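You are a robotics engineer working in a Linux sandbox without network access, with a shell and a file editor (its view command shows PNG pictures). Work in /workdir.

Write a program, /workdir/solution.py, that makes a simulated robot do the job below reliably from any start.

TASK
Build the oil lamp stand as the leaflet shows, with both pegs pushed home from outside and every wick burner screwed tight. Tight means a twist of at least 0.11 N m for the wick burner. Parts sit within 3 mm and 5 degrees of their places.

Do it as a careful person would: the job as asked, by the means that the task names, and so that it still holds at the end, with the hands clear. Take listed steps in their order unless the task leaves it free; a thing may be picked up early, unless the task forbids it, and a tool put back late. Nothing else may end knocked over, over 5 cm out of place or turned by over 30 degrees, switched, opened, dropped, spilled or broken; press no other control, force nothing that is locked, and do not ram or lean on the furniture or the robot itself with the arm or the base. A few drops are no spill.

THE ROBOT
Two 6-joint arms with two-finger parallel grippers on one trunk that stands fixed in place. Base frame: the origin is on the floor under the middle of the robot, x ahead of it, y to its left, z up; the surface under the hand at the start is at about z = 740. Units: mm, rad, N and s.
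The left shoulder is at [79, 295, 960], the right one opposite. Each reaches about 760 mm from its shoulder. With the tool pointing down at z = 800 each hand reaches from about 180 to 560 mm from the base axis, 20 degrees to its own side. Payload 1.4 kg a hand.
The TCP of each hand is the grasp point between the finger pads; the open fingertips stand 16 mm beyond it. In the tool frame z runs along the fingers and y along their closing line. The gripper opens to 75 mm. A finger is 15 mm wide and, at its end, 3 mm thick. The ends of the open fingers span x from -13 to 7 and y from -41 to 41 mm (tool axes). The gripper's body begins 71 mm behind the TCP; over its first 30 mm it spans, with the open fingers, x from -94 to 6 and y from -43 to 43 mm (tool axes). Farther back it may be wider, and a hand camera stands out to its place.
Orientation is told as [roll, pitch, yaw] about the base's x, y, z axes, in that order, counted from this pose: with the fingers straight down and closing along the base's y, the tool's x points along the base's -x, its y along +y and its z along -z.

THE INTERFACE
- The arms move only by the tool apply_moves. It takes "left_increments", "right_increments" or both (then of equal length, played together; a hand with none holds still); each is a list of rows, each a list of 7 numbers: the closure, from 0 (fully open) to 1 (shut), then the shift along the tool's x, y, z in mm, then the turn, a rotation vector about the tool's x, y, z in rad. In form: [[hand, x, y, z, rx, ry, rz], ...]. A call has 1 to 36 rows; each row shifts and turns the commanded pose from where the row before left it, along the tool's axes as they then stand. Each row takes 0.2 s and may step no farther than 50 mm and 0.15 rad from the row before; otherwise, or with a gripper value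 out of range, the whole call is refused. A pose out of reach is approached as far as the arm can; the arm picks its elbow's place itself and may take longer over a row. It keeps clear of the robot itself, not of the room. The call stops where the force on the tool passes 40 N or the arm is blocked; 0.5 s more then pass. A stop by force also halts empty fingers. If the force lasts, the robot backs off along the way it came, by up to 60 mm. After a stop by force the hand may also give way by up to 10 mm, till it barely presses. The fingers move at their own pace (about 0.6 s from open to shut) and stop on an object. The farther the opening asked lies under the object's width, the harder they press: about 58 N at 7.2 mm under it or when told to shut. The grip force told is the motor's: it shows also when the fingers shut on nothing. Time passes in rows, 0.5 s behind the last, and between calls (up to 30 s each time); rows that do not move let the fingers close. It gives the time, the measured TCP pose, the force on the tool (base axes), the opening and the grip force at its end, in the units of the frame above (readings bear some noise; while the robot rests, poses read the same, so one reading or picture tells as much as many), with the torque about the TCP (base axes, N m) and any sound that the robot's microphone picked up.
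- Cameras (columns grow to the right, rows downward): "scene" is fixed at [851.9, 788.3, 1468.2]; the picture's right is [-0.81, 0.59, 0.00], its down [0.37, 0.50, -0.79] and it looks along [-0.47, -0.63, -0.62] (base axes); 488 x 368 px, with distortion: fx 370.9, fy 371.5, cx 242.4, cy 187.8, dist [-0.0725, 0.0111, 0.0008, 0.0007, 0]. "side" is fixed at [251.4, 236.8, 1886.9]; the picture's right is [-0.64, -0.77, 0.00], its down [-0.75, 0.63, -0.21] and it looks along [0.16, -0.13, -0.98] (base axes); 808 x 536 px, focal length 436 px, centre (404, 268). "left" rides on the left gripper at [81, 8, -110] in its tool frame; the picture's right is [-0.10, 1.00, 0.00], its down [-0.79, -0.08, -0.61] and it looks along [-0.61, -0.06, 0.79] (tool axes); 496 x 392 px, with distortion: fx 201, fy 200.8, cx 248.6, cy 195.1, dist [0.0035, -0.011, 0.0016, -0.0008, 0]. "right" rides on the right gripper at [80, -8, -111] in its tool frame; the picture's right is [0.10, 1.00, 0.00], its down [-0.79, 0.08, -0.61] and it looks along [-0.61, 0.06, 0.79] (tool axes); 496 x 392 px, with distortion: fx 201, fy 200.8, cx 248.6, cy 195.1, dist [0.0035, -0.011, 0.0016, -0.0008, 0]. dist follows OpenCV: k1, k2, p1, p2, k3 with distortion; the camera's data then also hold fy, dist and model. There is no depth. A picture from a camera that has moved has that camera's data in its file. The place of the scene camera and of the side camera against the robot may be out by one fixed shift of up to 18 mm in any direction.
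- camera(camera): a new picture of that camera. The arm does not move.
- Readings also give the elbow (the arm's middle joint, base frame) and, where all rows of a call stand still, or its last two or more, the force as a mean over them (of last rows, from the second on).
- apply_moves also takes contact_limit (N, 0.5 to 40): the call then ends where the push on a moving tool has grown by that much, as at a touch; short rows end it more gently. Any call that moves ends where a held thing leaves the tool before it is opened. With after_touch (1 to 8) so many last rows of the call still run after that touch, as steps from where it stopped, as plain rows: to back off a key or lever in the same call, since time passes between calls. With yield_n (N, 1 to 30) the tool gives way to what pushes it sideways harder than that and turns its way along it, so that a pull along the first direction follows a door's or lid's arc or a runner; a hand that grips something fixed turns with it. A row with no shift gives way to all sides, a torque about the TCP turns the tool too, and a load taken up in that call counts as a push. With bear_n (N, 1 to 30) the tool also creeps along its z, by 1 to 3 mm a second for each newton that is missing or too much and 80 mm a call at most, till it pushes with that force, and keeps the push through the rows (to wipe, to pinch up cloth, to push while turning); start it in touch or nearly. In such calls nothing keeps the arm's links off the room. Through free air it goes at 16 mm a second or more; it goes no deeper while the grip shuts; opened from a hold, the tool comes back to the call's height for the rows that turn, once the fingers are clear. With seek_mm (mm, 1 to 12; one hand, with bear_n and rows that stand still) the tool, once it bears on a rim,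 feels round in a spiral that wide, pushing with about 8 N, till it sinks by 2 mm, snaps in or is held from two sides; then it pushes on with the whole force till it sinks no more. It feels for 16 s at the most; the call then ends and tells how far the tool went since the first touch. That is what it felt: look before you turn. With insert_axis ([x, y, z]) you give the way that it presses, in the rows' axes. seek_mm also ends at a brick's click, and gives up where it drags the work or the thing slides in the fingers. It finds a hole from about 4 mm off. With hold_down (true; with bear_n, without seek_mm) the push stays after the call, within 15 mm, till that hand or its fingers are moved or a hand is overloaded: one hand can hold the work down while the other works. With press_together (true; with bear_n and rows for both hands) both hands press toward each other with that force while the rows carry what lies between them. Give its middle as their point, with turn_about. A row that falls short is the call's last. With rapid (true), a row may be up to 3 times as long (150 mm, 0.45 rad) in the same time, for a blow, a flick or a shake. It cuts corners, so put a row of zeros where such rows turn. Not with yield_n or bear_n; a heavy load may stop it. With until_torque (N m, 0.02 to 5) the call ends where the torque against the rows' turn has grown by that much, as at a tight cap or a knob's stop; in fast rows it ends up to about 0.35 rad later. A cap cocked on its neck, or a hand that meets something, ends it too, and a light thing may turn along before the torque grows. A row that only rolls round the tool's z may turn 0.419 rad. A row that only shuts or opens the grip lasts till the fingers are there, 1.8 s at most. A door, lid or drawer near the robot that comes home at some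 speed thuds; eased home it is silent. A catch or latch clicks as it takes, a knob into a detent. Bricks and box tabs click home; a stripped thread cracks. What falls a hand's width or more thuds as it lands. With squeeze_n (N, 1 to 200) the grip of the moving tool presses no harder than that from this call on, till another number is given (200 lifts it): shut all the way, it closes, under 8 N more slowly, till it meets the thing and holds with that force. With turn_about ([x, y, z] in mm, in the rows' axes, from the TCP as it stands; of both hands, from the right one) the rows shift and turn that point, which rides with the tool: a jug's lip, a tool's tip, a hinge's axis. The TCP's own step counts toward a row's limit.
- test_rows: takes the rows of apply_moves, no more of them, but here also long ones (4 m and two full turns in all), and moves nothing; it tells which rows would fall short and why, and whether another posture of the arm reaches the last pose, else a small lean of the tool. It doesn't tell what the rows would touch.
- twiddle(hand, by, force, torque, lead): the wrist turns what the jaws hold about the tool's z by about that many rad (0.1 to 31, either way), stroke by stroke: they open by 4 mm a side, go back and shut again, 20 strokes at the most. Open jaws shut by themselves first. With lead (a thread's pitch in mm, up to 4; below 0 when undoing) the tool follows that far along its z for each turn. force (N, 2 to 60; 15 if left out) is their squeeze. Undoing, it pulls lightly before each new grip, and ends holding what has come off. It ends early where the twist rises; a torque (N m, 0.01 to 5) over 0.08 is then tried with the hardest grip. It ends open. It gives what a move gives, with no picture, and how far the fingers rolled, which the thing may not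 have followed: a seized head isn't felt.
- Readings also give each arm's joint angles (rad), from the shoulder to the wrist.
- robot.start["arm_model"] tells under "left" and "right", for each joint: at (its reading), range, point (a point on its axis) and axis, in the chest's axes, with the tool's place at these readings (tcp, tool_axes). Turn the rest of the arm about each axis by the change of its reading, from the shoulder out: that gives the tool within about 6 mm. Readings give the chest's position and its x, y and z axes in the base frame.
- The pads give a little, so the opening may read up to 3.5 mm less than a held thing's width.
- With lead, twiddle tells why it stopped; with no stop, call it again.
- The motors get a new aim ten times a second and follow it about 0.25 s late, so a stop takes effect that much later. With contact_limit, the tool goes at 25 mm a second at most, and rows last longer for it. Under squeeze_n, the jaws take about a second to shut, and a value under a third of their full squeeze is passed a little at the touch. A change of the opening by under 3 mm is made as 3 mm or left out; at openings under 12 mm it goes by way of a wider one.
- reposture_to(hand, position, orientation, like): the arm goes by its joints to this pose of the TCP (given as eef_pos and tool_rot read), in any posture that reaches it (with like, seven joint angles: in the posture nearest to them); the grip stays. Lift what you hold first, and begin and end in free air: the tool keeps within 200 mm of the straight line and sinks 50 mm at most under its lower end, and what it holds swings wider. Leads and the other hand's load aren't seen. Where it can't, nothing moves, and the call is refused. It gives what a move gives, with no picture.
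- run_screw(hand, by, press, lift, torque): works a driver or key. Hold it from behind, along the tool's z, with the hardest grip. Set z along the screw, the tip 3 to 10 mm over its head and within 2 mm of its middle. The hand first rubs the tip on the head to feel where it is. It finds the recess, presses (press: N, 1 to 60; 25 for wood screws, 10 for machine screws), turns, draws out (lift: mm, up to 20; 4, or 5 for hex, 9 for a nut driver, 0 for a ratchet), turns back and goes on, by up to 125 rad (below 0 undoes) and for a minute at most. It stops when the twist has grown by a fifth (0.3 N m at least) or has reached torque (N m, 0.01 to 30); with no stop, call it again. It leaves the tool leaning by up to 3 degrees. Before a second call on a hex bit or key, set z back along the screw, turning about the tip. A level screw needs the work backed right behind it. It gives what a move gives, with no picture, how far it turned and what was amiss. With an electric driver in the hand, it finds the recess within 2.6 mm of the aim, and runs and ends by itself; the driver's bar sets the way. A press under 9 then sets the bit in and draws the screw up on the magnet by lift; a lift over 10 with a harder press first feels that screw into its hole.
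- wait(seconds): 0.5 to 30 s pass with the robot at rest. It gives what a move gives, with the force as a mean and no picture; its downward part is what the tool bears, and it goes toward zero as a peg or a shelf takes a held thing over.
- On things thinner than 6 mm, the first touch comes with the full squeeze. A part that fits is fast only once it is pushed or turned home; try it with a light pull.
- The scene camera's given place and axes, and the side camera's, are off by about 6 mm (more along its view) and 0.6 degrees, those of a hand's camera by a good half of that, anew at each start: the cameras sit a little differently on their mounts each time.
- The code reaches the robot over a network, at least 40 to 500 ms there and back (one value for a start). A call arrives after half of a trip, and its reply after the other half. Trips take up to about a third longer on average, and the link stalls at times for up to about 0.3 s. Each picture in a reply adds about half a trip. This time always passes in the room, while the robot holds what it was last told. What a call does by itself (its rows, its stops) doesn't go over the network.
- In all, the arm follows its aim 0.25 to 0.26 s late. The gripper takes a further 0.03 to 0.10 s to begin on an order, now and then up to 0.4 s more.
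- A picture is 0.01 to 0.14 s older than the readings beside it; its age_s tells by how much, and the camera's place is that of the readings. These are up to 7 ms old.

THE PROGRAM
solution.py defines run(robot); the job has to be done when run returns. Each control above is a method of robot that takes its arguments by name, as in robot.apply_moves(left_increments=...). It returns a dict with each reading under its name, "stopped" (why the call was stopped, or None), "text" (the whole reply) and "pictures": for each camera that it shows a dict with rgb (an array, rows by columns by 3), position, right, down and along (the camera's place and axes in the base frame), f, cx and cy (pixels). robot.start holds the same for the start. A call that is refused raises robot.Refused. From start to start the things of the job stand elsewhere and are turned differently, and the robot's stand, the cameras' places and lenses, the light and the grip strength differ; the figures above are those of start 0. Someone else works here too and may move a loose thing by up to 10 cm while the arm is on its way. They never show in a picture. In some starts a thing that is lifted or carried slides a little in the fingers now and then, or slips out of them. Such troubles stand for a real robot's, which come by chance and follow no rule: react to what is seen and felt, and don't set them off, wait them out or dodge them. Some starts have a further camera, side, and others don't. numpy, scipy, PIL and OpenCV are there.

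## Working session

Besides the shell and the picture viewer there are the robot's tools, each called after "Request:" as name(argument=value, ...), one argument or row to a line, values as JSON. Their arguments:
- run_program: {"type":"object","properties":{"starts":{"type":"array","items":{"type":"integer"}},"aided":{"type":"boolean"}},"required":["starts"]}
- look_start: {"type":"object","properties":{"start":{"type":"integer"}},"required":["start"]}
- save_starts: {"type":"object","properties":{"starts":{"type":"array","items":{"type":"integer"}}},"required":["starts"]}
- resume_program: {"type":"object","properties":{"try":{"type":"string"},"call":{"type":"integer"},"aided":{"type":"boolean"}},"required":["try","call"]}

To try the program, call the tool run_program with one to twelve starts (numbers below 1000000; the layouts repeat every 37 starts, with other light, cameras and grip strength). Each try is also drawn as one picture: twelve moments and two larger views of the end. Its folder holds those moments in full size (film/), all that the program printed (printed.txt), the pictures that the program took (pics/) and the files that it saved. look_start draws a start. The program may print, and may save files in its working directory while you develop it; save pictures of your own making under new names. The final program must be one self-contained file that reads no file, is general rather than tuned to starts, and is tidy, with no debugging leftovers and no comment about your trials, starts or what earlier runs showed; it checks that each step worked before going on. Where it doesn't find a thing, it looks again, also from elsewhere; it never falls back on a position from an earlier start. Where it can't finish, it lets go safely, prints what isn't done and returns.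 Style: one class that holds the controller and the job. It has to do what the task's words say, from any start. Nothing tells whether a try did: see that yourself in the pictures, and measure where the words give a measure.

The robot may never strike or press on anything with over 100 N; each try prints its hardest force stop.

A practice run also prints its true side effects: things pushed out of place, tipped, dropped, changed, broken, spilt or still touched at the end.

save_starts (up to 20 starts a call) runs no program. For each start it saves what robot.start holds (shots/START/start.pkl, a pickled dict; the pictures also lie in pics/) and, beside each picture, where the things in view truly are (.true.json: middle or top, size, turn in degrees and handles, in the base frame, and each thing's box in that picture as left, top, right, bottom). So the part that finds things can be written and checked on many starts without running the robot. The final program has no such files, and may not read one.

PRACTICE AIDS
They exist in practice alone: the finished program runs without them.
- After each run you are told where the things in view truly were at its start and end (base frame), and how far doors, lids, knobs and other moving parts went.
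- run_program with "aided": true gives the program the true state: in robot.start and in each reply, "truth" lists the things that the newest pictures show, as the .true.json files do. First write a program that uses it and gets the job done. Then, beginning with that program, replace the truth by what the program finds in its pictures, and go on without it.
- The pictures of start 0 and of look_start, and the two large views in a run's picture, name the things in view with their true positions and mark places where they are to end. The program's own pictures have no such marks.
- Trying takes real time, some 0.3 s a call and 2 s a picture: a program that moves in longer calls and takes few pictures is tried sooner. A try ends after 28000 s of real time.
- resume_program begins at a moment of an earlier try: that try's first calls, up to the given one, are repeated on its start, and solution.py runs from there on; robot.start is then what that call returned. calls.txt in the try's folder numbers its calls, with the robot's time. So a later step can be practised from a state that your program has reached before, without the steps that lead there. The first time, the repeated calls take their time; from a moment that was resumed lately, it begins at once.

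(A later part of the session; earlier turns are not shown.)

```bash
cd /workdir && cat src/a_geo.py
```

```text
"""Builds the oil lamp stand of the leaflet with two arms and their hand cameras.

Edge models of the parts are fitted to every picture. One Kalman filter holds the
poses of all parts and the errors of both arms, so that a held part can be brought
over its seat by sight. Units are mm, rad, N and s; poses are 4 x 4 matrices.
"""
import contextlib
import itertools
from types import SimpleNamespace as Record

import cv2
import numpy as np
from scipy import ndimage
from scipy.linalg import block_diag
from scipy.optimize import linear_sum_assignment
from scipy.sparse import csgraph
from scipy.spatial.transform import Rotation

X, Y, Z = np.eye(3)
TABLE = 740.0
CLOTH = 2.3  # what is seen of the table lies this far above what carries the parts


# ---------------------------------------------------------------- rigid motion

def unit(vector):
    return vector / np.maximum(np.linalg.norm(vector, axis=-1, keepdims=True), 1e-9)


def skew(vector):
    return np.tensordot(vector, np.cross(np.eye(3)[:, None], np.eye(3)), 1).swapaxes(-1, -2)


def pose(rotation=np.eye(3), place=(0, 0, 0)):
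    place = np.asarray(place, float)
    result = np.zeros(np.broadcast_shapes(rotation.shape[:-2], place.shape[:-1]) + (4, 4))
    result[..., :3, :3], result[..., :3, 3], result[..., 3, 3] = rotation, place, 1
    return result


def shift(place):
    return pose(place=place)


def spin(vector):
    vector = np.asarray(vector, float)
    angle = np.linalg.norm(vector, axis=-1)[..., None, None]
    cross = skew(unit(vector))
    return pose(np.eye(3) + np.sin(angle) * cross + (1 - np.cos(angle)) * cross @ cross)


def turns(count):
    return spin(np.arange(count)[:, None] * 2 * np.pi / count * Z)


def inverse(frame):
    back = frame[..., :3, :3].swapaxes(-1, -2)
    return pose(back, -(back @ frame[..., :3, 3:])[..., 0])


def apply(frame, points):
    return points @ frame[..., :3, :3].swapaxes(-1, -2) + frame[..., None, :3, 3]


def nudged(frame, step):
    """The frame shifted by step[:3] and turned about its own origin by step[3:]."""
    return pose(spin(step[..., 3:])[..., :3, :3] @ frame[..., :3, :3],
                frame[..., :3, 3] + step[..., :3])


def difference(frame, origin):
    """The step that takes origin to frame."""
    turn = Rotation.from_matrix(frame[:3, :3] @ origin[:3, :3].T).as_rotvec()
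    return np.r_[frame[:3, 3] - origin[:3, 3], turn]


def between(start, end):
    """Poses on the straight way from one pose to another, without the first."""
    step = difference(end, start)
    count = int(np.linalg.norm(step * [1, 1, 1, 200, 200, 200]) / 8) + 2
    return nudged(start, np.linspace(0, 1, count)[1:, None] * step)


def lever(offset):
    """Maps a step of one frame to the step of a frame that rides on it at this offset."""
    result = np.eye(6)
    result[:3, 3:] = -skew(offset)
    return result


def twice(rotation):
    return np.kron(np.eye(2), rotation)


def spread(along, about):
    """A covariance from the standard deviations of a shift and of a turn."""
    return np.diag(np.r_[np.broadcast_to(along, 3), np.broadcast_to(about, 3)] ** 2.0)


def ramp(value, low, high):
    return np.clip((value - low) / (high - low), 0, 1)


# ---------------------------------------------------------------- the arms

DOWN = spin(np.pi * Y)
SQUARE = np.array([0, 0, 0.5, 0.5, 0.5, 0]) * np.pi  # posture in which the next two are given
PIVOTS = np.array([[0, 0, -41], [20, 0, 0], [20, 0, 264], [265, 0, 324], [265, 0, 250],
                   [265, 0, 214.7]])
TOOL = shift([221, 0, 83.7]) @ DOWN
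LOWEST = np.array([-2.583, -1.536, 0.035, -1.536, 0.035, -2.059])
HIGHEST = np.array([3.019, 2.059, 3.054, 1.536, 3.107, 2.059])
STIFFNESS = np.array([80, 80, 80, 10, 10, 10]) * 1e3  # N mm for one radian
STICTION = np.array([6, 20, 18, 14, 10, 11]) * 1e-3  # lag that friction leaves in each joint
SWEEP = np.array([450, 450, 400, 250, 200, 130])  # about how far the hand goes for one radian
OPENING = 75.0


def shoulder(side):
    return np.array([60.0, 300.0 * side, 960.0])


def joint_axes(side):
    return np.array([-side * Z, Y, Y, Y, side * X, side * Z])


def links(side, joints):
    """How each of the six links is displaced from the square posture."""
    turns = shift(PIVOTS) @ spin((joints - SQUARE)[..., None] * joint_axes(side)) @ shift(-PIVOTS)
    frames = [shift(shoulder(side))]
    for index in range(6):
        frames.append(frames[-1] @ turns[..., index, :, :])
    return np.stack(frames[1:], -3)


def forward(side, joints):
    return links(side, joints)[..., 5, :, :] @ TOOL


def jacobian(side, joints):
    frames = links(side, joints)
    axes = (frames[..., :3, :3] @ joint_axes(side)[..., None])[..., 0]
    reach = (frames[..., 5:, :, :] @ TOOL)[..., :3, 3] - apply(frames, PIVOTS[:, None])[..., 0, :]
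    return np.concatenate([np.cross(axes, reach), axes], -1).swapaxes(-1, -2)


def backward(side, tool):
    """Joint angles for tool poses; NaN where the arm is too short."""
    wrist = apply(tool, np.array([[-44, 0, -166.3]]))[..., 0, :] - shoulder(side)
    swing = np.arctan2(wrist[..., 1], wrist[..., 0])
    hand = spin(-swing[..., None] * Z) @ tool @ DOWN
    pitch = np.arctan2(hand[..., 0, 2], hand[..., 2, 2])
    out = np.hypot(wrist[..., 0], wrist[..., 1]) - 20 + 74 * np.sin(pitch)
    up = wrist[..., 2] + 74 * np.cos(pitch)
    upper, fore = 264.0, np.hypot(245, 60)
    cosine = (out ** 2 + up ** 2 - upper ** 2 - fore ** 2) / (2 * upper * fore)
    bend = np.arccos(np.where(np.abs(cosine) < 1, cosine, np.nan))
    lift = np.arctan2(out, up) - np.arctan2(fore * np.sin(bend), upper + fore * np.cos(bend))
    elbow = bend + np.arctan2(60, 245)
    return np.stack([-side * swing, lift, elbow, pitch - lift - elbow + np.pi,
                     np.pi / 2 - side * np.arcsin(np.clip(hand[..., 1, 2], -1, 1)),
                     side * np.arctan2(hand[..., 1, 0], hand[..., 1, 1])], -1)


def sag(joints):
    """The lever of the hand's weight about each joint, in units of half a metre."""
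    _, lift, elbow, wrist, roll, _ = np.moveaxis(joints, -1, 0)
    pitch = lift + elbow + wrist - np.pi
    hand = (74 + 66 * np.sin(roll)) * np.sin(pitch)
    fore = hand - 245 * np.sin(lift + elbow) + 60 * np.cos(lift + elbow)
    return np.stack([0 * lift, fore - 264 * np.sin(lift), fore, hand,
                     -66 * np.cos(pitch) * np.cos(roll), 0 * lift], -1) / 500


def aimed(place, heading, tilt):
    """A tool pose that closes level, faces the heading and leans forward by the tilt."""
    heading, tilt = np.asarray(heading, float), np.asarray(tilt, float)
    return shift(place) @ spin(heading[..., None] * Z) @ spin(-tilt[..., None] * Y) @ DOWN


def rows_between(tools):
    """The shifts and turns, in the tool's axes, from each of these poses to the next."""
    steps = inverse(tools[:-1]) @ tools[1:]
    return np.column_stack([steps[:, :3, 3], Rotation.from_matrix(steps[:, :3, :3]).as_rotvec()])


# ---------------------------------------------------------------- shapes

OUTLINE, RIM, CREASE, SHEET = range(4)


def edge_rows(points, along, first, second, sort):
    """Samples of an edge: place, direction, the normals of its two faces, and its sort."""
    return np.column_stack([*(np.broadcast_to(part, points.shape)
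                              for part in (points, along, first, second)),
                            np.full(len(points), sort)])


def line(start, end, first, second, sort=OUTLINE):
    start, end = np.asarray(start, float), np.asarray(end, float)
    length = np.linalg.norm(end - start)
    points = start + np.linspace(1, length - 1, max(2, int(length / 2)))[:, None] * unit(end - start)
    return Record(edges=edge_rows(points, unit(end - start), first, second, sort))


def ring(centre, radius, normal, sort=OUTLINE, arc=(0, 2 * np.pi), slope=0.0):
    count = int(max(16, radius * (arc[1] - arc[0]) / 2))
    first = X if abs(normal[2]) > 0.5 else Z
    angles = np.linspace(*arc, count, endpoint=False)[:, None]
    out = np.cos(angles) * first + np.sin(angles) * np.cross(normal, first)
    return Record(edges=edge_rows(centre + radius * out, np.cross(normal, out),
                                  unit(normal + slope * out), out * np.sign(radius), sort))


def block(length, width, low, high, foot=True):
    half, centre = np.array([length, width, high - low]) / 2, (low + high) / 2 * Z
    edges = []
    for along, first, second in ((X, Y, Z), (Y, X, Z), (Z, X, Y)):
        for one, two in itertools.product((first, -first), (second, -second)):
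            middle = centre + half * (one + two)
            if foot or two[2] >= 0:
                edges.append(line(middle - half * along, middle + half * along, one, two).edges)
    return Record(edges=np.concatenate(edges), solid=np.r_[centre, half, 0],
                  hulls=[centre + half * np.array(list(itertools.product((-1, 1), repeat=3)))])


def drum(radius, low, high, foot=True, slope=0.0):
    rings = [ring(high * Z, radius, Z, slope=slope)] + [ring(low * Z, radius, -Z)] * foot
    return Record(edges=np.concatenate([each.edges for each in rings]), wall=(radius, low, high),
                  solid=np.r_[(low + high) / 2 * Z, radius, radius, (high - low) / 2, 1],
                  hulls=[apply(turns(12), np.array([[radius, 0, low], [radius, 0, high]])).reshape(-1, 3)])


def slot(centre, length, width):
    half = np.array([length, width, 0]) / 2
    sides = [line(centre + half * (out - along), centre + half * (out + along), Z, out, RIM)
             for out, along in ((X, Y), (-X, Y), (Y, X), (-Y, X))]
    return Record(edges=np.concatenate([each.edges for each in sides]))


def crescent(half=2.0):
    arcs = [ring(height * Z + half * face, radius, face, arc=arc) for face in (Y, -Y)
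            for height, radius, arc in ((161.5, 22, (0.9, 5.4)), (169, -16.5, (-1.9, 1.9)))]
    corners = np.array([arc.edges[np.linspace(0, len(arc.edges) - 1, 7).astype(int), :3] for arc in arcs[:2]])
    slices = [corners[:, at:at + 2].reshape(4, 3) for at in range(6)]
    return Record(edges=np.concatenate([each.edges for each in arcs]), solid=np.r_[158 * Z, 22, half, 19, 0],
                  hulls=[np.concatenate([each, each * [1, -1, 1]]) for each in slices])


def shape(colour, *pieces):
    edges = np.concatenate([piece.edges for piece in pieces])
    solids = np.array([piece.solid for piece in pieces if hasattr(piece, "solid")])
    cells = np.floor(edges[:, :3] / 6)
    return Record(colour=colour, edges=edges, solids=solids,
                  hulls=[hull for piece in pieces for hull in getattr(piece, "hulls", [])],
                  walls=[piece.wall for piece in pieces if hasattr(piece, "wall")],
                  skin=edges[np.unique(cells, axis=0, return_index=True)[1], :3])


POST_AT = 178.0
LAMPS_AT = {-125.0: "green", -48.0: "yellow", 48.0: "yellow", 125.0: "green"}
LAMP = drum(22, 0, 41.5), drum(9, 41.5, 52, foot=False)
SHAPES = {
    "base": shape("walnut", block(420, 100, 0, 30),
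                  *(slot(x * X + 30 * Z, 24.8, 36.6) for x in (-POST_AT, POST_AT))),
    "rail": shape("beech", block(404, 56, 0, 18), ring(18 * Z, 7.2, Z, RIM),
                  *(slot(x * X + 18 * Z, 20.8, 22.8) for x in (-POST_AT, POST_AT)),
                  *(ring(x * X + 18 * Z, 22.8, Z, RIM) for x in LAMPS_AT)),
    "post": shape("walnut", block(24, 36, 0, 70), block(20, 22, 70, 112, foot=False),
                  *(ring(10 * out + 96.3 * Z, 4.2, out, RIM) for out in (X, -X))),
    "peg": shape("beech", drum(4, 0, 30), block(16, 16, 30, 52)),
    "green": shape("green", *LAMP),
    "yellow": shape("yellow", *LAMP),
    "burner": shape("yellow", drum(15, 0, 13.6, slope=0.3), drum(3.2, 20, 35, foot=False)),
    "chimney": shape("glass", drum(19, 0, 62)),
    "finial": shape("warm", drum(7, 0, 128), crescent()),
}

ROUND = ("green", "yellow", "burner", "chimney")
COUNTS = {"base": 1, "rail": 1, "post": 2, "finial": 1, "green": 2, "yellow": 2, "burner": 4, "peg": 2,
          "chimney": 4}

# One finger in the tool frame, with y counted from its gripping face.
FINGER = np.array([[-75, 0, -60], [-34.9, 1, -20.6], [-19.2, 0, -2.2], [-7.9, -0.4, 9.2],
                   [6, -0.4, 10.3], [6, 2.1, 9.8], [6, 6.4, -15.2], [5.8, 15.6, -36.3],
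                   [7, 22.9, -57.7], [7.3, 22.6, -68.1], [-4, 19, -82], [-50, 19, -85]])


def on_fingers(points, gap):
    return [(points + gap / 2 * Y) * [1, side, 1] for side in (1, -1)]


def finger_shape(gap):
    edges = []
    for side, corners in zip((1, -1), on_fingers(FINGER, gap)):
        for index, out in ((1, -Y), (2, -Y), (4, Z), (5, Y), (6, Y), (7, Y), (8, Y)):
            edges.append(line(corners[index], corners[index + 1], X, out * [1, side, 1], SHEET))
    return shape("black", *edges)


def finger_skin():
    """Points on the surface of one finger, as centres and radii."""
    heights, rear, thick = np.array([[14.5, 6, -3, -11, -20, -30, -40, -51, -63],
                                     [-9, -15, -23, -31, -40, -52, -66, -96, -96],
                                     [3, 3.5, 4.5, 7, 11, 15, 20, 25, 25]])
    return np.array([(x, y, z, 0) for z, back, wide in zip(heights, rear, thick)
                     for x in np.linspace(6, back, 2 + int(-back / 14)) for y in (0, wide)])


FINGER_SKIN = finger_skin()
# Balls that enclose the hand (tool frame) and the links (square posture): centre and radius.
HAND_BALLS = np.array([*itertools.product((-86, -66, -46, -26, -6), (-32, -11, 11, 32), [-75], [13]),
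                       *itertools.product([-44], [0], (-100, -125, -150, -175), [32]),
                       *itertools.product((-4, 12, 28, 44, 60), [0], [-118], [11]),
                       (-82, 0, -96, 19), (79, -8, -116, 18), (79, 8, -116, 18)])
LINK_BALLS = {1: np.array([[20, 0, 90, 50], [20, 0, 180, 50], [20, 0, 264, 55]]),
              2: np.array([[75, 0, 324, 45], [140, 0, 324, 42], [205, 0, 324, 42]]),
              3: np.array([[265, 0, 324, 45], [265, 0, 270, 42], [335, 0, 250, 48]])}
SHELF = shape("black", block(336, 854, 790, 863)), np.eye(4)  # with the margin that the robot keeps
TRUNK = [SHELF] + [(shape("black", drum(75, -100, -20)), shift(shoulder(side))) for side in (1, -1)]


def solids_of(bodies):
    """The boxes and cylinders of (shape, pose) pairs, ready for ray and distance tests."""
    rows = [(frame, solid) for form, frame in bodies for solid in form.solids]
    frames = np.array([frame for frame, _ in rows]).reshape(-1, 4, 4)
    sizes = np.array([solid for _, solid in rows]).reshape(-1, 7)
    return Record(into=shift(-sizes[:, :3]) @ inverse(frames), half=sizes[:, None, 3:6],
                  round=sizes[:, 6] > 0)


def distance(points, solids):
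    """Signed distance of each point from the nearest solid."""
    nearest, columns = np.full(len(points), 1e3, np.float32), np.ascontiguousarray(points.T, np.float32)
    for into, half, is_round in zip(np.float32(solids.into), np.float32(solids.half[:, 0]), solids.round):
        x, y, z = np.abs(into[:3, :3] @ columns + into[:3, 3:])
        x, y = (np.sqrt(x * x + y * y) - half[0], np.float32(-1e3)) if is_round else (x - half[0], y - half[1])
        z = z - half[2]
        outside = np.sqrt(np.maximum(x, 0) ** 2 + np.maximum(y, 0) ** 2 + np.maximum(z, 0) ** 2)
        nearest = np.minimum(nearest, outside + np.minimum(np.maximum(np.maximum(x, y), z), 0))
    return nearest


def hidden(points, eye, solids):
    """Which points have a solid between them and the eye."""
    start = apply(solids.into, points)
    way = apply(solids.into, eye[None]) - start + 1e-9
    half = solids.half - 0.4
    one, two = (-half - start) / way, (half - start) / way
    enter, leave = np.minimum(one, two).max(-1), np.maximum(one, two).min(-1)
    flat = (way[..., :2] ** 2).sum(-1)
    middle = -(start[..., :2] * way[..., :2]).sum(-1) / flat
    chord = np.sqrt(np.maximum(
        middle ** 2 - ((start[..., :2] ** 2).sum(-1) - half[..., 0] ** 2) / flat, 0))
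    chord[~solids.round] = np.inf
    enter, leave = np.maximum(enter, middle - chord), np.minimum(leave, middle + chord)
    return ((leave > np.maximum(enter, 0)) & (enter < 1)).any(0)


def visible_edges(form, eye):
    """Rows of place, direction, outward normal and sort for an eye in the shape's frame."""
    rows = form.edges
    sight = unit(eye - rows[:, :3])
    first, second = (sight * rows[:, 6:9]).sum(1), (sight * rows[:, 9:12]).sum(1)
    sort = rows[:, 12].copy()
    out = rows[:, 9:12] * np.where(sort == RIM, -1, 1)[:, None]
    out += rows[:, 6:9] * (sort == OUTLINE)[:, None]
    keep = np.where(sort == RIM, first > 0.15, (np.maximum(first, second) > 0.02) | (sort == SHEET))
    crease = (sort == OUTLINE) & (first > 0) & (second > 0)
    keep &= ~(crease & (np.minimum(first, second) < 0.12))
    sort[crease], sort[sort == SHEET] = CREASE, OUTLINE
    result = [np.column_stack([rows[:, :6], out, sort])[keep]]
    for (radius, low, high), side in itertools.product(form.walls, (1, -1)):
        if np.hypot(*eye[:2]) > 1.2 * radius:
            angle = np.arctan2(eye[1], eye[0]) + side * np.arccos(radius / np.hypot(*eye[:2]))
            out = np.cos(angle) * X + np.sin(angle) * Y
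            points = radius * out + np.arange(low + 1, high - 0.5, 2)[:, None] * Z
            result.append(np.column_stack([points, np.tile(np.r_[Z, out, OUTLINE], (len(points), 1))]))
    return np.concatenate(result)


# ---------------------------------------------------------------- grips

PINCH = np.array([-1, 0, 8])  # the point of the tool that takes hold
TILTS = np.radians([*range(-180, 180, 10), 45, 53, 56, 65])  # finer where the arm is stretched far


def hand_balls(gap):
    fingers = [np.column_stack([points, FINGER_SKIN[:, 3]]) for points in on_fingers(FINGER_SKIN[:, :3], gap)]
    return np.concatenate([*fingers, HAND_BALLS])


def grips(kind, *families):
    """Tool poses that fit on a part, from rows of the closing line's frame, width, place and cost."""
    result, part = [], solids_of([(SHAPES[kind], np.eye(4))])
    for (turn, width, place, cost), tilt in itertools.product(families, TILTS):
        frame = shift(place) @ spin(np.radians(turn)) @ aimed((0, 0, 0), 0, tilt) @ shift(-PINCH)
        shut, wide = hand_balls(width + 1.5), hand_balls(min(width + 10, OPENING))
        balls = np.concatenate([shut, *(wide + [0, 0, -back, 2] for back in (0, 10, 20, 30))])
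        if (distance(apply(frame, balls[:, :3]), part) > balls[:, 3]).all():
            result.append(Record(frame=frame, width=width, cost=cost))
    return result


def pushes():
    """Tool poses in which the shut fingertips touch the end of a peg."""
    result, peg, balls = [], solids_of([(SHAPES["peg"], np.eye(4))]), hand_balls(0)
    for tilt in range(-90, 91, 15):
        frame = aimed(52 * Z, 0, np.radians(tilt)) @ shift([-4 * np.sign(tilt), 0, -12])
        while (distance(apply(frame, balls[:, :3]), peg) < balls[:, 3]).any():
            frame = shift(0.5 * Z) @ frame
        result.append(Record(frame=frame, width=0, cost=abs(abs(tilt) - 60) / 30))
    return result


GRIPS = {kind: grips(kind, *families) for kind, families in {
    "rail": [(heading * Z, 56, [-x, 0, 11], heading / 90 + (145 - x) / 50)
             for heading in (0, 180) for x in (145, 120, 95)],
    "post": [(0 * Z, 36, 48 * Z, 0), (90 * Z, 24, 48 * Z, 0),
             (0 * Z, 22, 88 * Z, 0.6), (90 * Z, 20, 88 * Z, 0.6)],
    "peg": [(0 * Z, 16, [x, 0, z], abs(x) / 5 + (z - 42) / 10) for x in (-3.5, -1.5, 1.5, 3.5) for z in (42, 47)]
           + [(turn * X, 52, [0, 2.5, 26], 3) for turn in (90, -90)],
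    "green": [(0 * Z, 44, 24 * Z, 0), (0 * Z, 44, 32 * Z, 0.4), (0 * Z, 44, 40 * Z, 1.5), (0 * Z, 18, 54.2 * Z, 4)],
    "burner": [(0 * Z, 30, 10 * Z, 0), (0 * Z, 30, 12.5 * Z, 0.5)],
    "chimney": [(0 * Z, 38, 34 * Z, 0), (0 * Z, 38, 48 * Z, 0.4), (0 * Z, 38, 57 * Z, 1.5)],
    "finial": [(heading * Z, 14, z * Z, abs(z - 90) / 60) for heading in range(0, 180, 15) for z in (65, 90, 112)],
}.items()}
GRIPS["yellow"], GRIPS["push"] = GRIPS["green"], pushes()
# Far from the robot, the rail is taken by the wood between two of its recesses.
GRIPS["rail"] += [Record(frame=aimed([-86.5, 0, 17], heading, np.radians(tilt)) @ shift(-PINCH), width=36, cost=4)
                  for heading in (-np.pi / 2, np.pi / 2) for tilt in (15, 25, 35)]
SYMMETRIES = {kind: turns(24 if kind in ROUND else 4 if kind in ("peg", "push") else 2)
              for kind in {*SHAPES, *GRIPS}}


def rests(kind):
    """The ways in which a part can stand or lie on a level top, about its middle."""
    lying = {"post": [(12, 0), (18, 90)], "peg": [(8, 0)], "green": [(22, 0)], "yellow": [(22, 0)],
             "burner": [(15, 0)], "chimney": [(19, 0)], "finial": [(7, 90)]}.get(kind, [])
    middle = SHAPES[kind].skin[:, 2].max() / 2
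    poses = [shift(52 * Z) @ spin(np.pi * X) if kind == "peg" else np.eye(4)]
    poses += [shift(height * Z) @ spin(np.pi / 2 * Y) @ spin(np.radians(roll) * Z) @ shift(-middle * Z)
              for height, roll in lying]
    upright = turns(24)[:1 if kind in ROUND else 24 // len(SYMMETRIES[kind])]
    return [upright @ poses[0]] + [turns(16) @ each for each in poses[1:]]


RESTS = {kind: rests(kind) for kind in SHAPES}


def leaflet():
    """The seats of the parts, step by step.

    A seat is a frame on an earlier seat. A part that comes along the seat's z enters it
    at the height "rim", and the hand that brings it leaves it at the height "short".
    A seat yields to a touch by "give", and leaves its part so much "play" sideways.
    """
    def seat(kind, on, frame, rim, short=0.0, give=0.0, play=0.4):
        return Record(kind=kind, on=on, frame=frame, rim=rim, short=short, give=give, play=play,
                      thing=None, done=False)

    base = seat("base", None, np.eye(4), 0)
    posts = [seat("post", base, shift([end * POST_AT, 0, 8]), 22) for end in (-1, 1)]
    rail = seat("rail", base, shift(78 * Z), 42)
    pegs = [seat("peg", post, shift([-20 * end, 0, 96.3]) @ spin(end * np.pi / 2 * Y), 30, 12, 8)
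            for end, post in zip((-1, 1), posts)]
    lamps = [seat(colour, rail, shift([x, 0, 6]), 12) for x, colour in LAMPS_AT.items()]
    return [[base], posts, [rail], pegs, lamps,
            [seat("burner", lamp, shift(42.3 * Z), 9.7, 6.2) for lamp in lamps],
            [seat("chimney", lamp, shift(42 * Z), 14, play=2) for lamp in lamps],
            [seat("finial", rail, shift(6 * Z), 12)]]
```

```bash
cd /workdir && cat src/b_see.py
```

```text
# ---------------------------------------------------------------- pictures

# Hue range in degrees and least saturation of each material, counted from the table's colour.
COLOURS = {"walnut": (41, 72, 0.3), "beech": (26, 40, 0.42), "warm": (5, 72, 0.35),
           "yellow": (5, 27, 0.5), "green": (-78, -10, 0.25), "glass": (15, 65, 0.14)}


def camera_pose(picture):
    axes = np.column_stack([picture[key] for key in ("right", "down", "along")])
    return pose(Rotation.from_matrix(axes).as_matrix(), picture["position"])


def view_of(picture, frame):
    raw = picture["rgb"].astype(np.float32)
    image, light = (cv2.GaussianBlur(each, (0, 0), 0.6) for each in (raw, (raw / 255) ** 1.7))
    logs = np.log(image + 10)
    return Record(frame=frame, image=image, light=light, size=np.array(image.shape[1::-1]), maps={},
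                  focal=np.array([picture["f"], picture.get("fy", picture["f"])]),
                  centre=np.array([picture["cx"], picture["cy"]]),
                  lens=np.array(picture.get("dist", np.zeros(5)), float),
                  chroma=logs[..., ::2] - logs[..., 1:2],
                  covered=np.zeros(image.shape[:2], np.uint8))


def depth(view, points):
    return (points - view.frame[:3, 3]) @ view.frame[:3, 2]


def project(view, points):
    local = (points - view.frame[:3, 3]) @ view.frame[:3, :3]
    flat = local[..., :2] / np.maximum(local[..., 2:], 1e-3)
    flat /= np.maximum(np.abs(flat).max(-1, keepdims=True) / 8, 1)
    x, y = np.clip(flat[..., 0], -1.4, 1.4), np.clip(flat[..., 1], -1.1, 1.1)
    k1, k2, p1, p2, k3 = view.lens
    square = x * x + y * y
    flat *= (1 + square * (k1 + square * (k2 + square * k3)))[..., None]
    flat += np.stack([2 * p1 * x * y + p2 * (square + 2 * x * x),
                      2 * p2 * x * y + p1 * (square + 2 * y * y)], -1)
    return flat * view.focal + view.centre


def on_level(view, pixels, height):
    """Where the rays of these pixels meet a level plane."""
    matrix = np.diag([*view.focal, 1.0])
    matrix[:2, 2] = view.centre
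    flat = cv2.undistortPoints(np.reshape(pixels, (-1, 1, 2)).astype(float), matrix, view.lens)[:, 0]
    rays = np.column_stack([flat, np.ones(len(flat))]) @ view.frame[:3, :3].T
    return view.frame[:3, 3] + rays * (height - view.frame[2, 3]) / np.minimum(rays[:, 2:], -1e-3)


def read(image, pixels):
    grid = np.asarray(pixels, np.float32).reshape(len(pixels), -1, 2)
    values = cv2.remap(image, grid, None, cv2.INTER_LINEAR, borderMode=cv2.BORDER_REPLICATE)
    return values.reshape(pixels.shape[:-1] + image.shape[2:])


def in_sight(view, points):
    pixels = project(view, points)
    inside = (depth(view, points) > 30) & ((pixels > 4) & (pixels < view.size - 5)).all(-1)
    columns, rows = np.clip(np.rint(pixels), 0, view.size - 1).astype(int).T
    return inside & (view.covered[rows, columns] == 0)


def fill(mask, pixels):
    cv2.fillPoly(mask, [np.rint(pixels * 8).astype(np.int32)], 1, shift=3)


def widened(mask, pixels):
    return cv2.dilate(mask, cv2.getStructuringElement(cv2.MORPH_ELLIPSE, (2 * pixels + 1,) * 2))


def likeness(view, colour):
    """For each pixel, how well it matches a material, from 0 to 1."""
    if colour not in view.maps:
        red, blue = (view.chroma - view.table).transpose(2, 0, 1)
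        if colour == "black":
            match = ramp(view.image.mean(2), 100, 50) * ramp(np.hypot(red - 0.17, blue + 0.19), 0.22, 0.12)
        elif colour == "cloth":
            shade = 0.08 * ramp(view.image.mean(2), 70, 45)
            match = ramp(cv2.blur(np.hypot(red, blue) - shade, (3, 3)), 0.17, 0.09)
        else:
            low, high, least = COLOURS[colour]
            hue = np.degrees(np.arctan2(red, -blue))
            match = (ramp(hue, low - 4, low + 2) * ramp(hue, high + 4, high - 2)
                     * ramp(np.hypot(red, blue), 0.7 * least, 1.3 * least))
        view.maps[colour] = match.astype(np.float32)
    return view.maps[colour]


def edge_tensor(view, blur):
    if blur not in view.maps:
        image = cv2.GaussianBlur(view.image, (0, 0), blur)
        across, down = (cv2.Sobel(image, -1, *order) * (blur + 1) / 8 for order in ((1, 0), (0, 1)))
        view.maps[blur] = np.dstack([(across ** 2).sum(2), (across * down).sum(2), (down ** 2).sum(2)])
    return view.maps[blur]


def edge_samples(view, form, frame, blockers, spacing=2.5):
    """Evenly spaced points on the edges that a shape at this pose shows to the camera."""
    eye = view.frame[:3, 3]
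    rows = visible_edges(form, apply(inverse(frame), eye[None])[0])
    points = apply(frame, rows[:, :3])
    sunk = points[:, 2] < TABLE + CLOTH
    points[sunk, 2] = TABLE + CLOTH
    pixels = project(view, points)
    along, out = (project(view, points + 0.2 * rows[:, at:at + 3] @ frame[:3, :3].T) - pixels
                  for at in (3, 6))
    normals = unit(along) @ [[0, 1], [-1, 0]]
    normals *= np.where((out * normals).sum(1) < 0, -1, 1)[:, None]
    steps = np.cumsum(np.minimum(np.linalg.norm(along, axis=1) * 10 / spacing, 1))
    spaced = np.diff(np.floor(steps), prepend=0) > 0
    keep = np.flatnonzero(spaced & in_sight(view, points))
    if form.colour != "glass":
        spaced[keep] = ~hidden(points[keep], eye, solids_of([(form, frame)]))
        keep = keep[spaced[keep]]
    keep = keep[~hidden(points[keep], eye, blockers)]
    points = points[keep]
    slopes = np.stack([(project(view, points + 0.1 * axis) - pixels[keep]) * 10 for axis in (X, Y, Z)], -1)
    return Record(count=len(keep), share=len(keep) / max(spaced.sum(), 1), pixels=pixels[keep],
                  normals=normals[keep], sort=rows[keep, 9], weight=np.where(sunk[keep], 0.4, 1.0),
                  motion=np.concatenate([slopes, np.cross((points - frame[:3, 3])[:, None], slopes)], -1))


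def search(view, form, frame, covariance, blockers, random):
    """The step, within this uncertainty, that best lays a shape over the picture."""
    values, vectors = np.linalg.eigh(covariance)
    root, step = vectors * np.sqrt(np.maximum(values, 0)), np.zeros(6)
    samples = edge_samples(view, form, frame, blockers)
    if samples.count < 8:
        return step
    pick = np.unique(np.linspace(0, samples.count - 1, 90).astype(int))
    motion, normals, sort = samples.motion[pick] @ root, samples.normals[pick], samples.sort[pick]
    values, vectors = np.linalg.eigh(np.einsum("nia,nib->ab", motion, motion) / len(pick))
    sizes = np.sqrt(np.maximum(values, 1e-9))
    if sizes.max() < 1:
        return step
    motion, colour = (motion @ vectors).reshape(-1, 6), likeness(view, form.colour)
    squares = np.column_stack([normals[:, 0] ** 2, 2 * normals.prod(1), normals[:, 1] ** 2])
    pool = random.normal(size=(int(np.clip(25 * np.maximum(sizes, 1).prod(), 150, 1500)), 6))
    pool *= np.minimum(sizes, 1.3)
    pool[0], grain = 0, max(sizes.max() / 3, 1.0)
    while True:
        pixels = samples.pixels[pick] + (pool @ motion.T).reshape(len(pool), -1, 2)
        probe = np.clip(grain, 2, 5) * normals
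        contrast = (read(colour, pixels - probe) - read(colour, pixels + probe)) * (sort == OUTLINE)
        tensor = read(edge_tensor(view, 1.0 if grain < 2 else 2.0), pixels)
        strength = np.sqrt(np.maximum((tensor * squares).sum(2), 0))
        score = (0.7 * contrast + strength / (strength + 12)).mean(1) - 0.006 * (pool ** 2).sum(1)
        best = pool[np.argsort(-score)[:12]]
        if grain < 0.8:
            return root @ vectors @ best[0]
        noise = random.normal(size=(240, 6)) * np.minimum(grain / sizes, 0.6 * np.minimum(sizes, 1))
        pool, grain = np.concatenate([best, np.tile(best, (20, 1)) + noise]), grain / 1.8


def find_edges(view, samples, colour, reach):
    """For each sample, the offset of the best edge along its normal, and that edge's weight."""
    offsets = np.arange(-reach - 2, reach + 3)
    normals = samples.normals[:, None]
    pixels = samples.pixels[:, None] + offsets[:, None] * normals
    bands = pixels + np.arange(-1, 2)[:, None, None, None] * normals @ [[0, 1], [-1, 0]]
    change, light = (profile[:, 2:] - profile[:, :-2]
                     for profile in (read(image, bands).mean(0) for image in (view.image, view.light)))
    size, light = np.linalg.norm(change, axis=2)[:, 1:-1], np.linalg.norm(light, axis=2)
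    match = read(likeness(view, colour), pixels)
    sort = samples.sort[:, None]
    favour = np.where(sort == OUTLINE, np.clip(0.6 + match[:, :-4] - match[:, 4:], 0.2, 1.3),
                      np.where((sort == RIM) & (change.sum(2)[:, 1:-1] > 0), 0.1, 1))
    crest = (light[:, 1:-1] >= light[:, :-2]) & (light[:, 1:-1] > light[:, 2:]) & (size > 5)
    score = crest * favour * size / (size + 15) * np.exp(-(offsets[2:-2] / reach) ** 2)
    rows, best = np.arange(samples.count), score.argmax(1)
    before, peak, after = (light[rows, best + k] for k in range(3))
    offset = offsets[2 + best] + 0.5 * (before - after) / np.minimum(before - 2 * peak + after, -1e-9)
    weight = (size / (size + 15) * np.minimum(favour * 1.7, 1))[rows, best]
    return np.where(score[rows, best] > 0, offset, reach), weight * (score[rows, best] > 0)


def fit(view, form, frame, covariance, blockers, random):
    """Fits a shape near a pose. Gives the step found, in information form, and its support."""
    step = search(view, form, frame, covariance, blockers, random)
    step += search(view, form, nudged(frame, step), covariance / 25, blockers, random)
    for reach in (3, 2):
        samples = edge_samples(view, form, nudged(frame, step), blockers)
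        if samples.count < 8:
            return None
        offsets, weights = find_edges(view, samples, form.colour, reach)
        slopes = np.einsum("ni,nia->na", samples.normals, samples.motion)
        wanted = offsets + slopes @ step
        swell = (samples.sort != CREASE) * 1.0  # blur may fatten a shape
        misses = offsets
        for scale in (reach / 2,) * 3 + (reach / 3,) * 3:
            trust = 1.5 * weights * samples.weight / (1 + (misses / scale) ** 2) ** 2
            trust /= 1 + samples.count / 200
            fat = swell * trust / (swell ** 2 @ trust + 12)
            weighted = slopes.T * trust - np.outer(slopes.T @ fat, swell * trust)
            information, pull = weighted @ slopes, weighted @ wanted
            step = covariance @ np.linalg.solve(np.eye(6) + information @ covariance, pull)
            misses = wanted - slopes @ step
            misses -= swell * (fat @ misses)
    hits = ramp(np.abs(misses), 1.3, 0.7) * ramp(weights, 0.15, 0.45)
    counts = np.where(samples.sort == CREASE, 0.3, 1.0) * samples.weight
    inside = (samples.pixels - 2 * samples.normals)[None, samples.sort == OUTLINE]
    colour, bare = (read(likeness(view, name), inside).mean() if inside.size else 0.5
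                    for name in (form.colour, "cloth"))
    facing = counts * unit(slopes[:, :3] @ frame[:3, :3]).T ** 2  # how far each edge faces each axis
    return Record(step=step, information=information, pull=pull, count=samples.count,
                  share=samples.share, support=hits @ counts / counts.sum(),
                  weakest=((facing @ hits + 2) / (facing.sum(1) + 2)).min(),
                  colour=colour, bare=bare,
                  error=np.sqrt(hits @ misses ** 2 / max(hits.sum(), 1)))


def silhouette(view, bodies):
    mask = np.zeros_like(view.covered)
    for form, frame in bodies:
        for corners in (apply(frame, hull) for hull in form.hulls):
            if depth(view, corners).max() > 30:
                fill(mask, cv2.convexHull(np.float32(project(view, corners)))[:, 0])
    return mask


def centroid(mask):
    moments = cv2.moments(mask, True)
    return np.array([moments["m10"], moments["m01"]]) / max(moments["m00"], 1)


def backdrop(view, known):
    """The wide stretches of a picture that show neither the table nor a known part."""
    foreign = np.uint8((likeness(view, "cloth") < 0.5) & (known == 0)) | view.covered
    core = cv2.distanceTransform(foreign, cv2.DIST_L2, 3) > 35
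    return np.uint8(cv2.distanceTransform(np.uint8(~core), cv2.DIST_L2, 3) < 36)


def patches(view, colour, ignored):
    """Masks of the patches of one colour that border on the table."""
    match = np.uint8(ndimage.binary_fill_holes(likeness(view, colour) > 0.5)) & (1 - ignored)
    count, labels, stats, _ = cv2.connectedComponentsWithStats(
        cv2.morphologyEx(match, cv2.MORPH_OPEN, np.ones((3, 3), np.uint8)))
    for label in np.flatnonzero(stats[1:, 4] >= 50) + 1:
        patch = np.uint8(labels == label)
        border = (widened(patch, 5) > widened(patch, 3)) & (ignored == 0)
        opaque = np.median(np.hypot(*(view.chroma[patch > 0] - view.table).T)) > 0.55
        if border.any() and likeness(view, "cloth")[border].mean() > 0.25 and not (colour == "glass" and opaque):
            yield patch


def propose(view, kind, patch, ignored, level):
    """The resting poses in which a part best covers a patch, each with its overlap."""
    form, counted, area, result = SHAPES[kind], 1 - ignored, cv2.countNonZero(patch), []
    flat = on_level(view, np.argwhere(patch)[::1 + area // 300, ::-1], level + 10)[:, :2]
    along = np.linalg.eigh(np.cov(flat.T))[1][:, 1]
    for family in RESTS[kind]:
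        family = spin(np.arctan2(along[1], along[0]) * Z) @ family
        height = level + apply(family[0], form.solids[:1, :3])[0, 2]
        place = aim = on_level(view, centroid(patch), height)[0] * [1, 1, 0] + level * Z
        if not (140 < aim[0] < 900 and abs(aim[1]) < 800):
            continue
        scored = []
        for rest, _ in itertools.product(family, range(3 if len(family) < 3 or area > 3000 else 2)):
            mask = silhouette(view, [(form, shift(place) @ rest)]) & counted
            size, common = cv2.countNonZero(mask), cv2.countNonZero(mask & patch)
            if not scored and not area / 4 < size < area * 4:
                break
            scored.append((common / (size + area - common), shift(place) @ rest))
            place = place + (aim - on_level(view, centroid(mask if size else patch), height)[0]) * [1, 1, 0]
        result += sorted(scored, key=lambda each: each[0])[-1:]
    return result


# ---------------------------------------------------------------- what else stands on the table

CELL, CORNER = 8.0, np.array([120, -800, TABLE])
CELLS = CORNER + CELL * np.moveaxis(np.indices((100, 200, 36)), 0, -1).astype(np.float32)


def carve(views, bodies):
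    """Which cells show table, and how high something unknown can stand on each of them."""
    free = np.zeros(CELLS.shape[:3], bool)
    lit, foreign, top = np.zeros((3, *CELLS.shape[:2]), np.uint8)
    for view in views:
        known = widened(silhouette(view, bodies), 3) | view.covered
        cloth = cv2.erode(view.cloth & (1 - view.covered), np.ones((3, 3), np.uint8))
        classes = cloth * (1 + view.bright) + 3 * (1 - (view.cloth | known))
        pixels = np.float32(project(view, CELLS.reshape(len(CELLS), -1, 3)))
        seen = cv2.remap(classes, pixels, None, cv2.INTER_NEAREST).reshape(free.shape)
        seen *= depth(view, CELLS) > 30
        free |= (seen == 1) | (seen == 2)
        lit += seen[..., 0] == 2
        foreign += seen[..., 0] == 3
    labels = ndimage.label(ndimage.binary_opening(free[..., 0], iterations=2))[0]
    widest = np.argwhere((labels == np.bincount(labels[labels > 0]).argmax())
                         & ndimage.binary_opening(lit, iterations=2))
    fill(top, cv2.convexHull(widest[:, ::-1].copy())[:, 0])
    heights = np.where(free.any(2), free.argmax(2), free.shape[2]) * CELL
    unknown = (foreign >= 2) & (heights > 0) & ndimage.binary_erosion(top, iterations=3)
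    return top, heights * ndimage.binary_opening(unknown, np.ones((3, 3)))


def sample(grid, points):
    cells = ((points - CORNER) / CELL).T[:grid.ndim]
    return ndimage.map_coordinates(grid, cells, order=1, cval=99)
```

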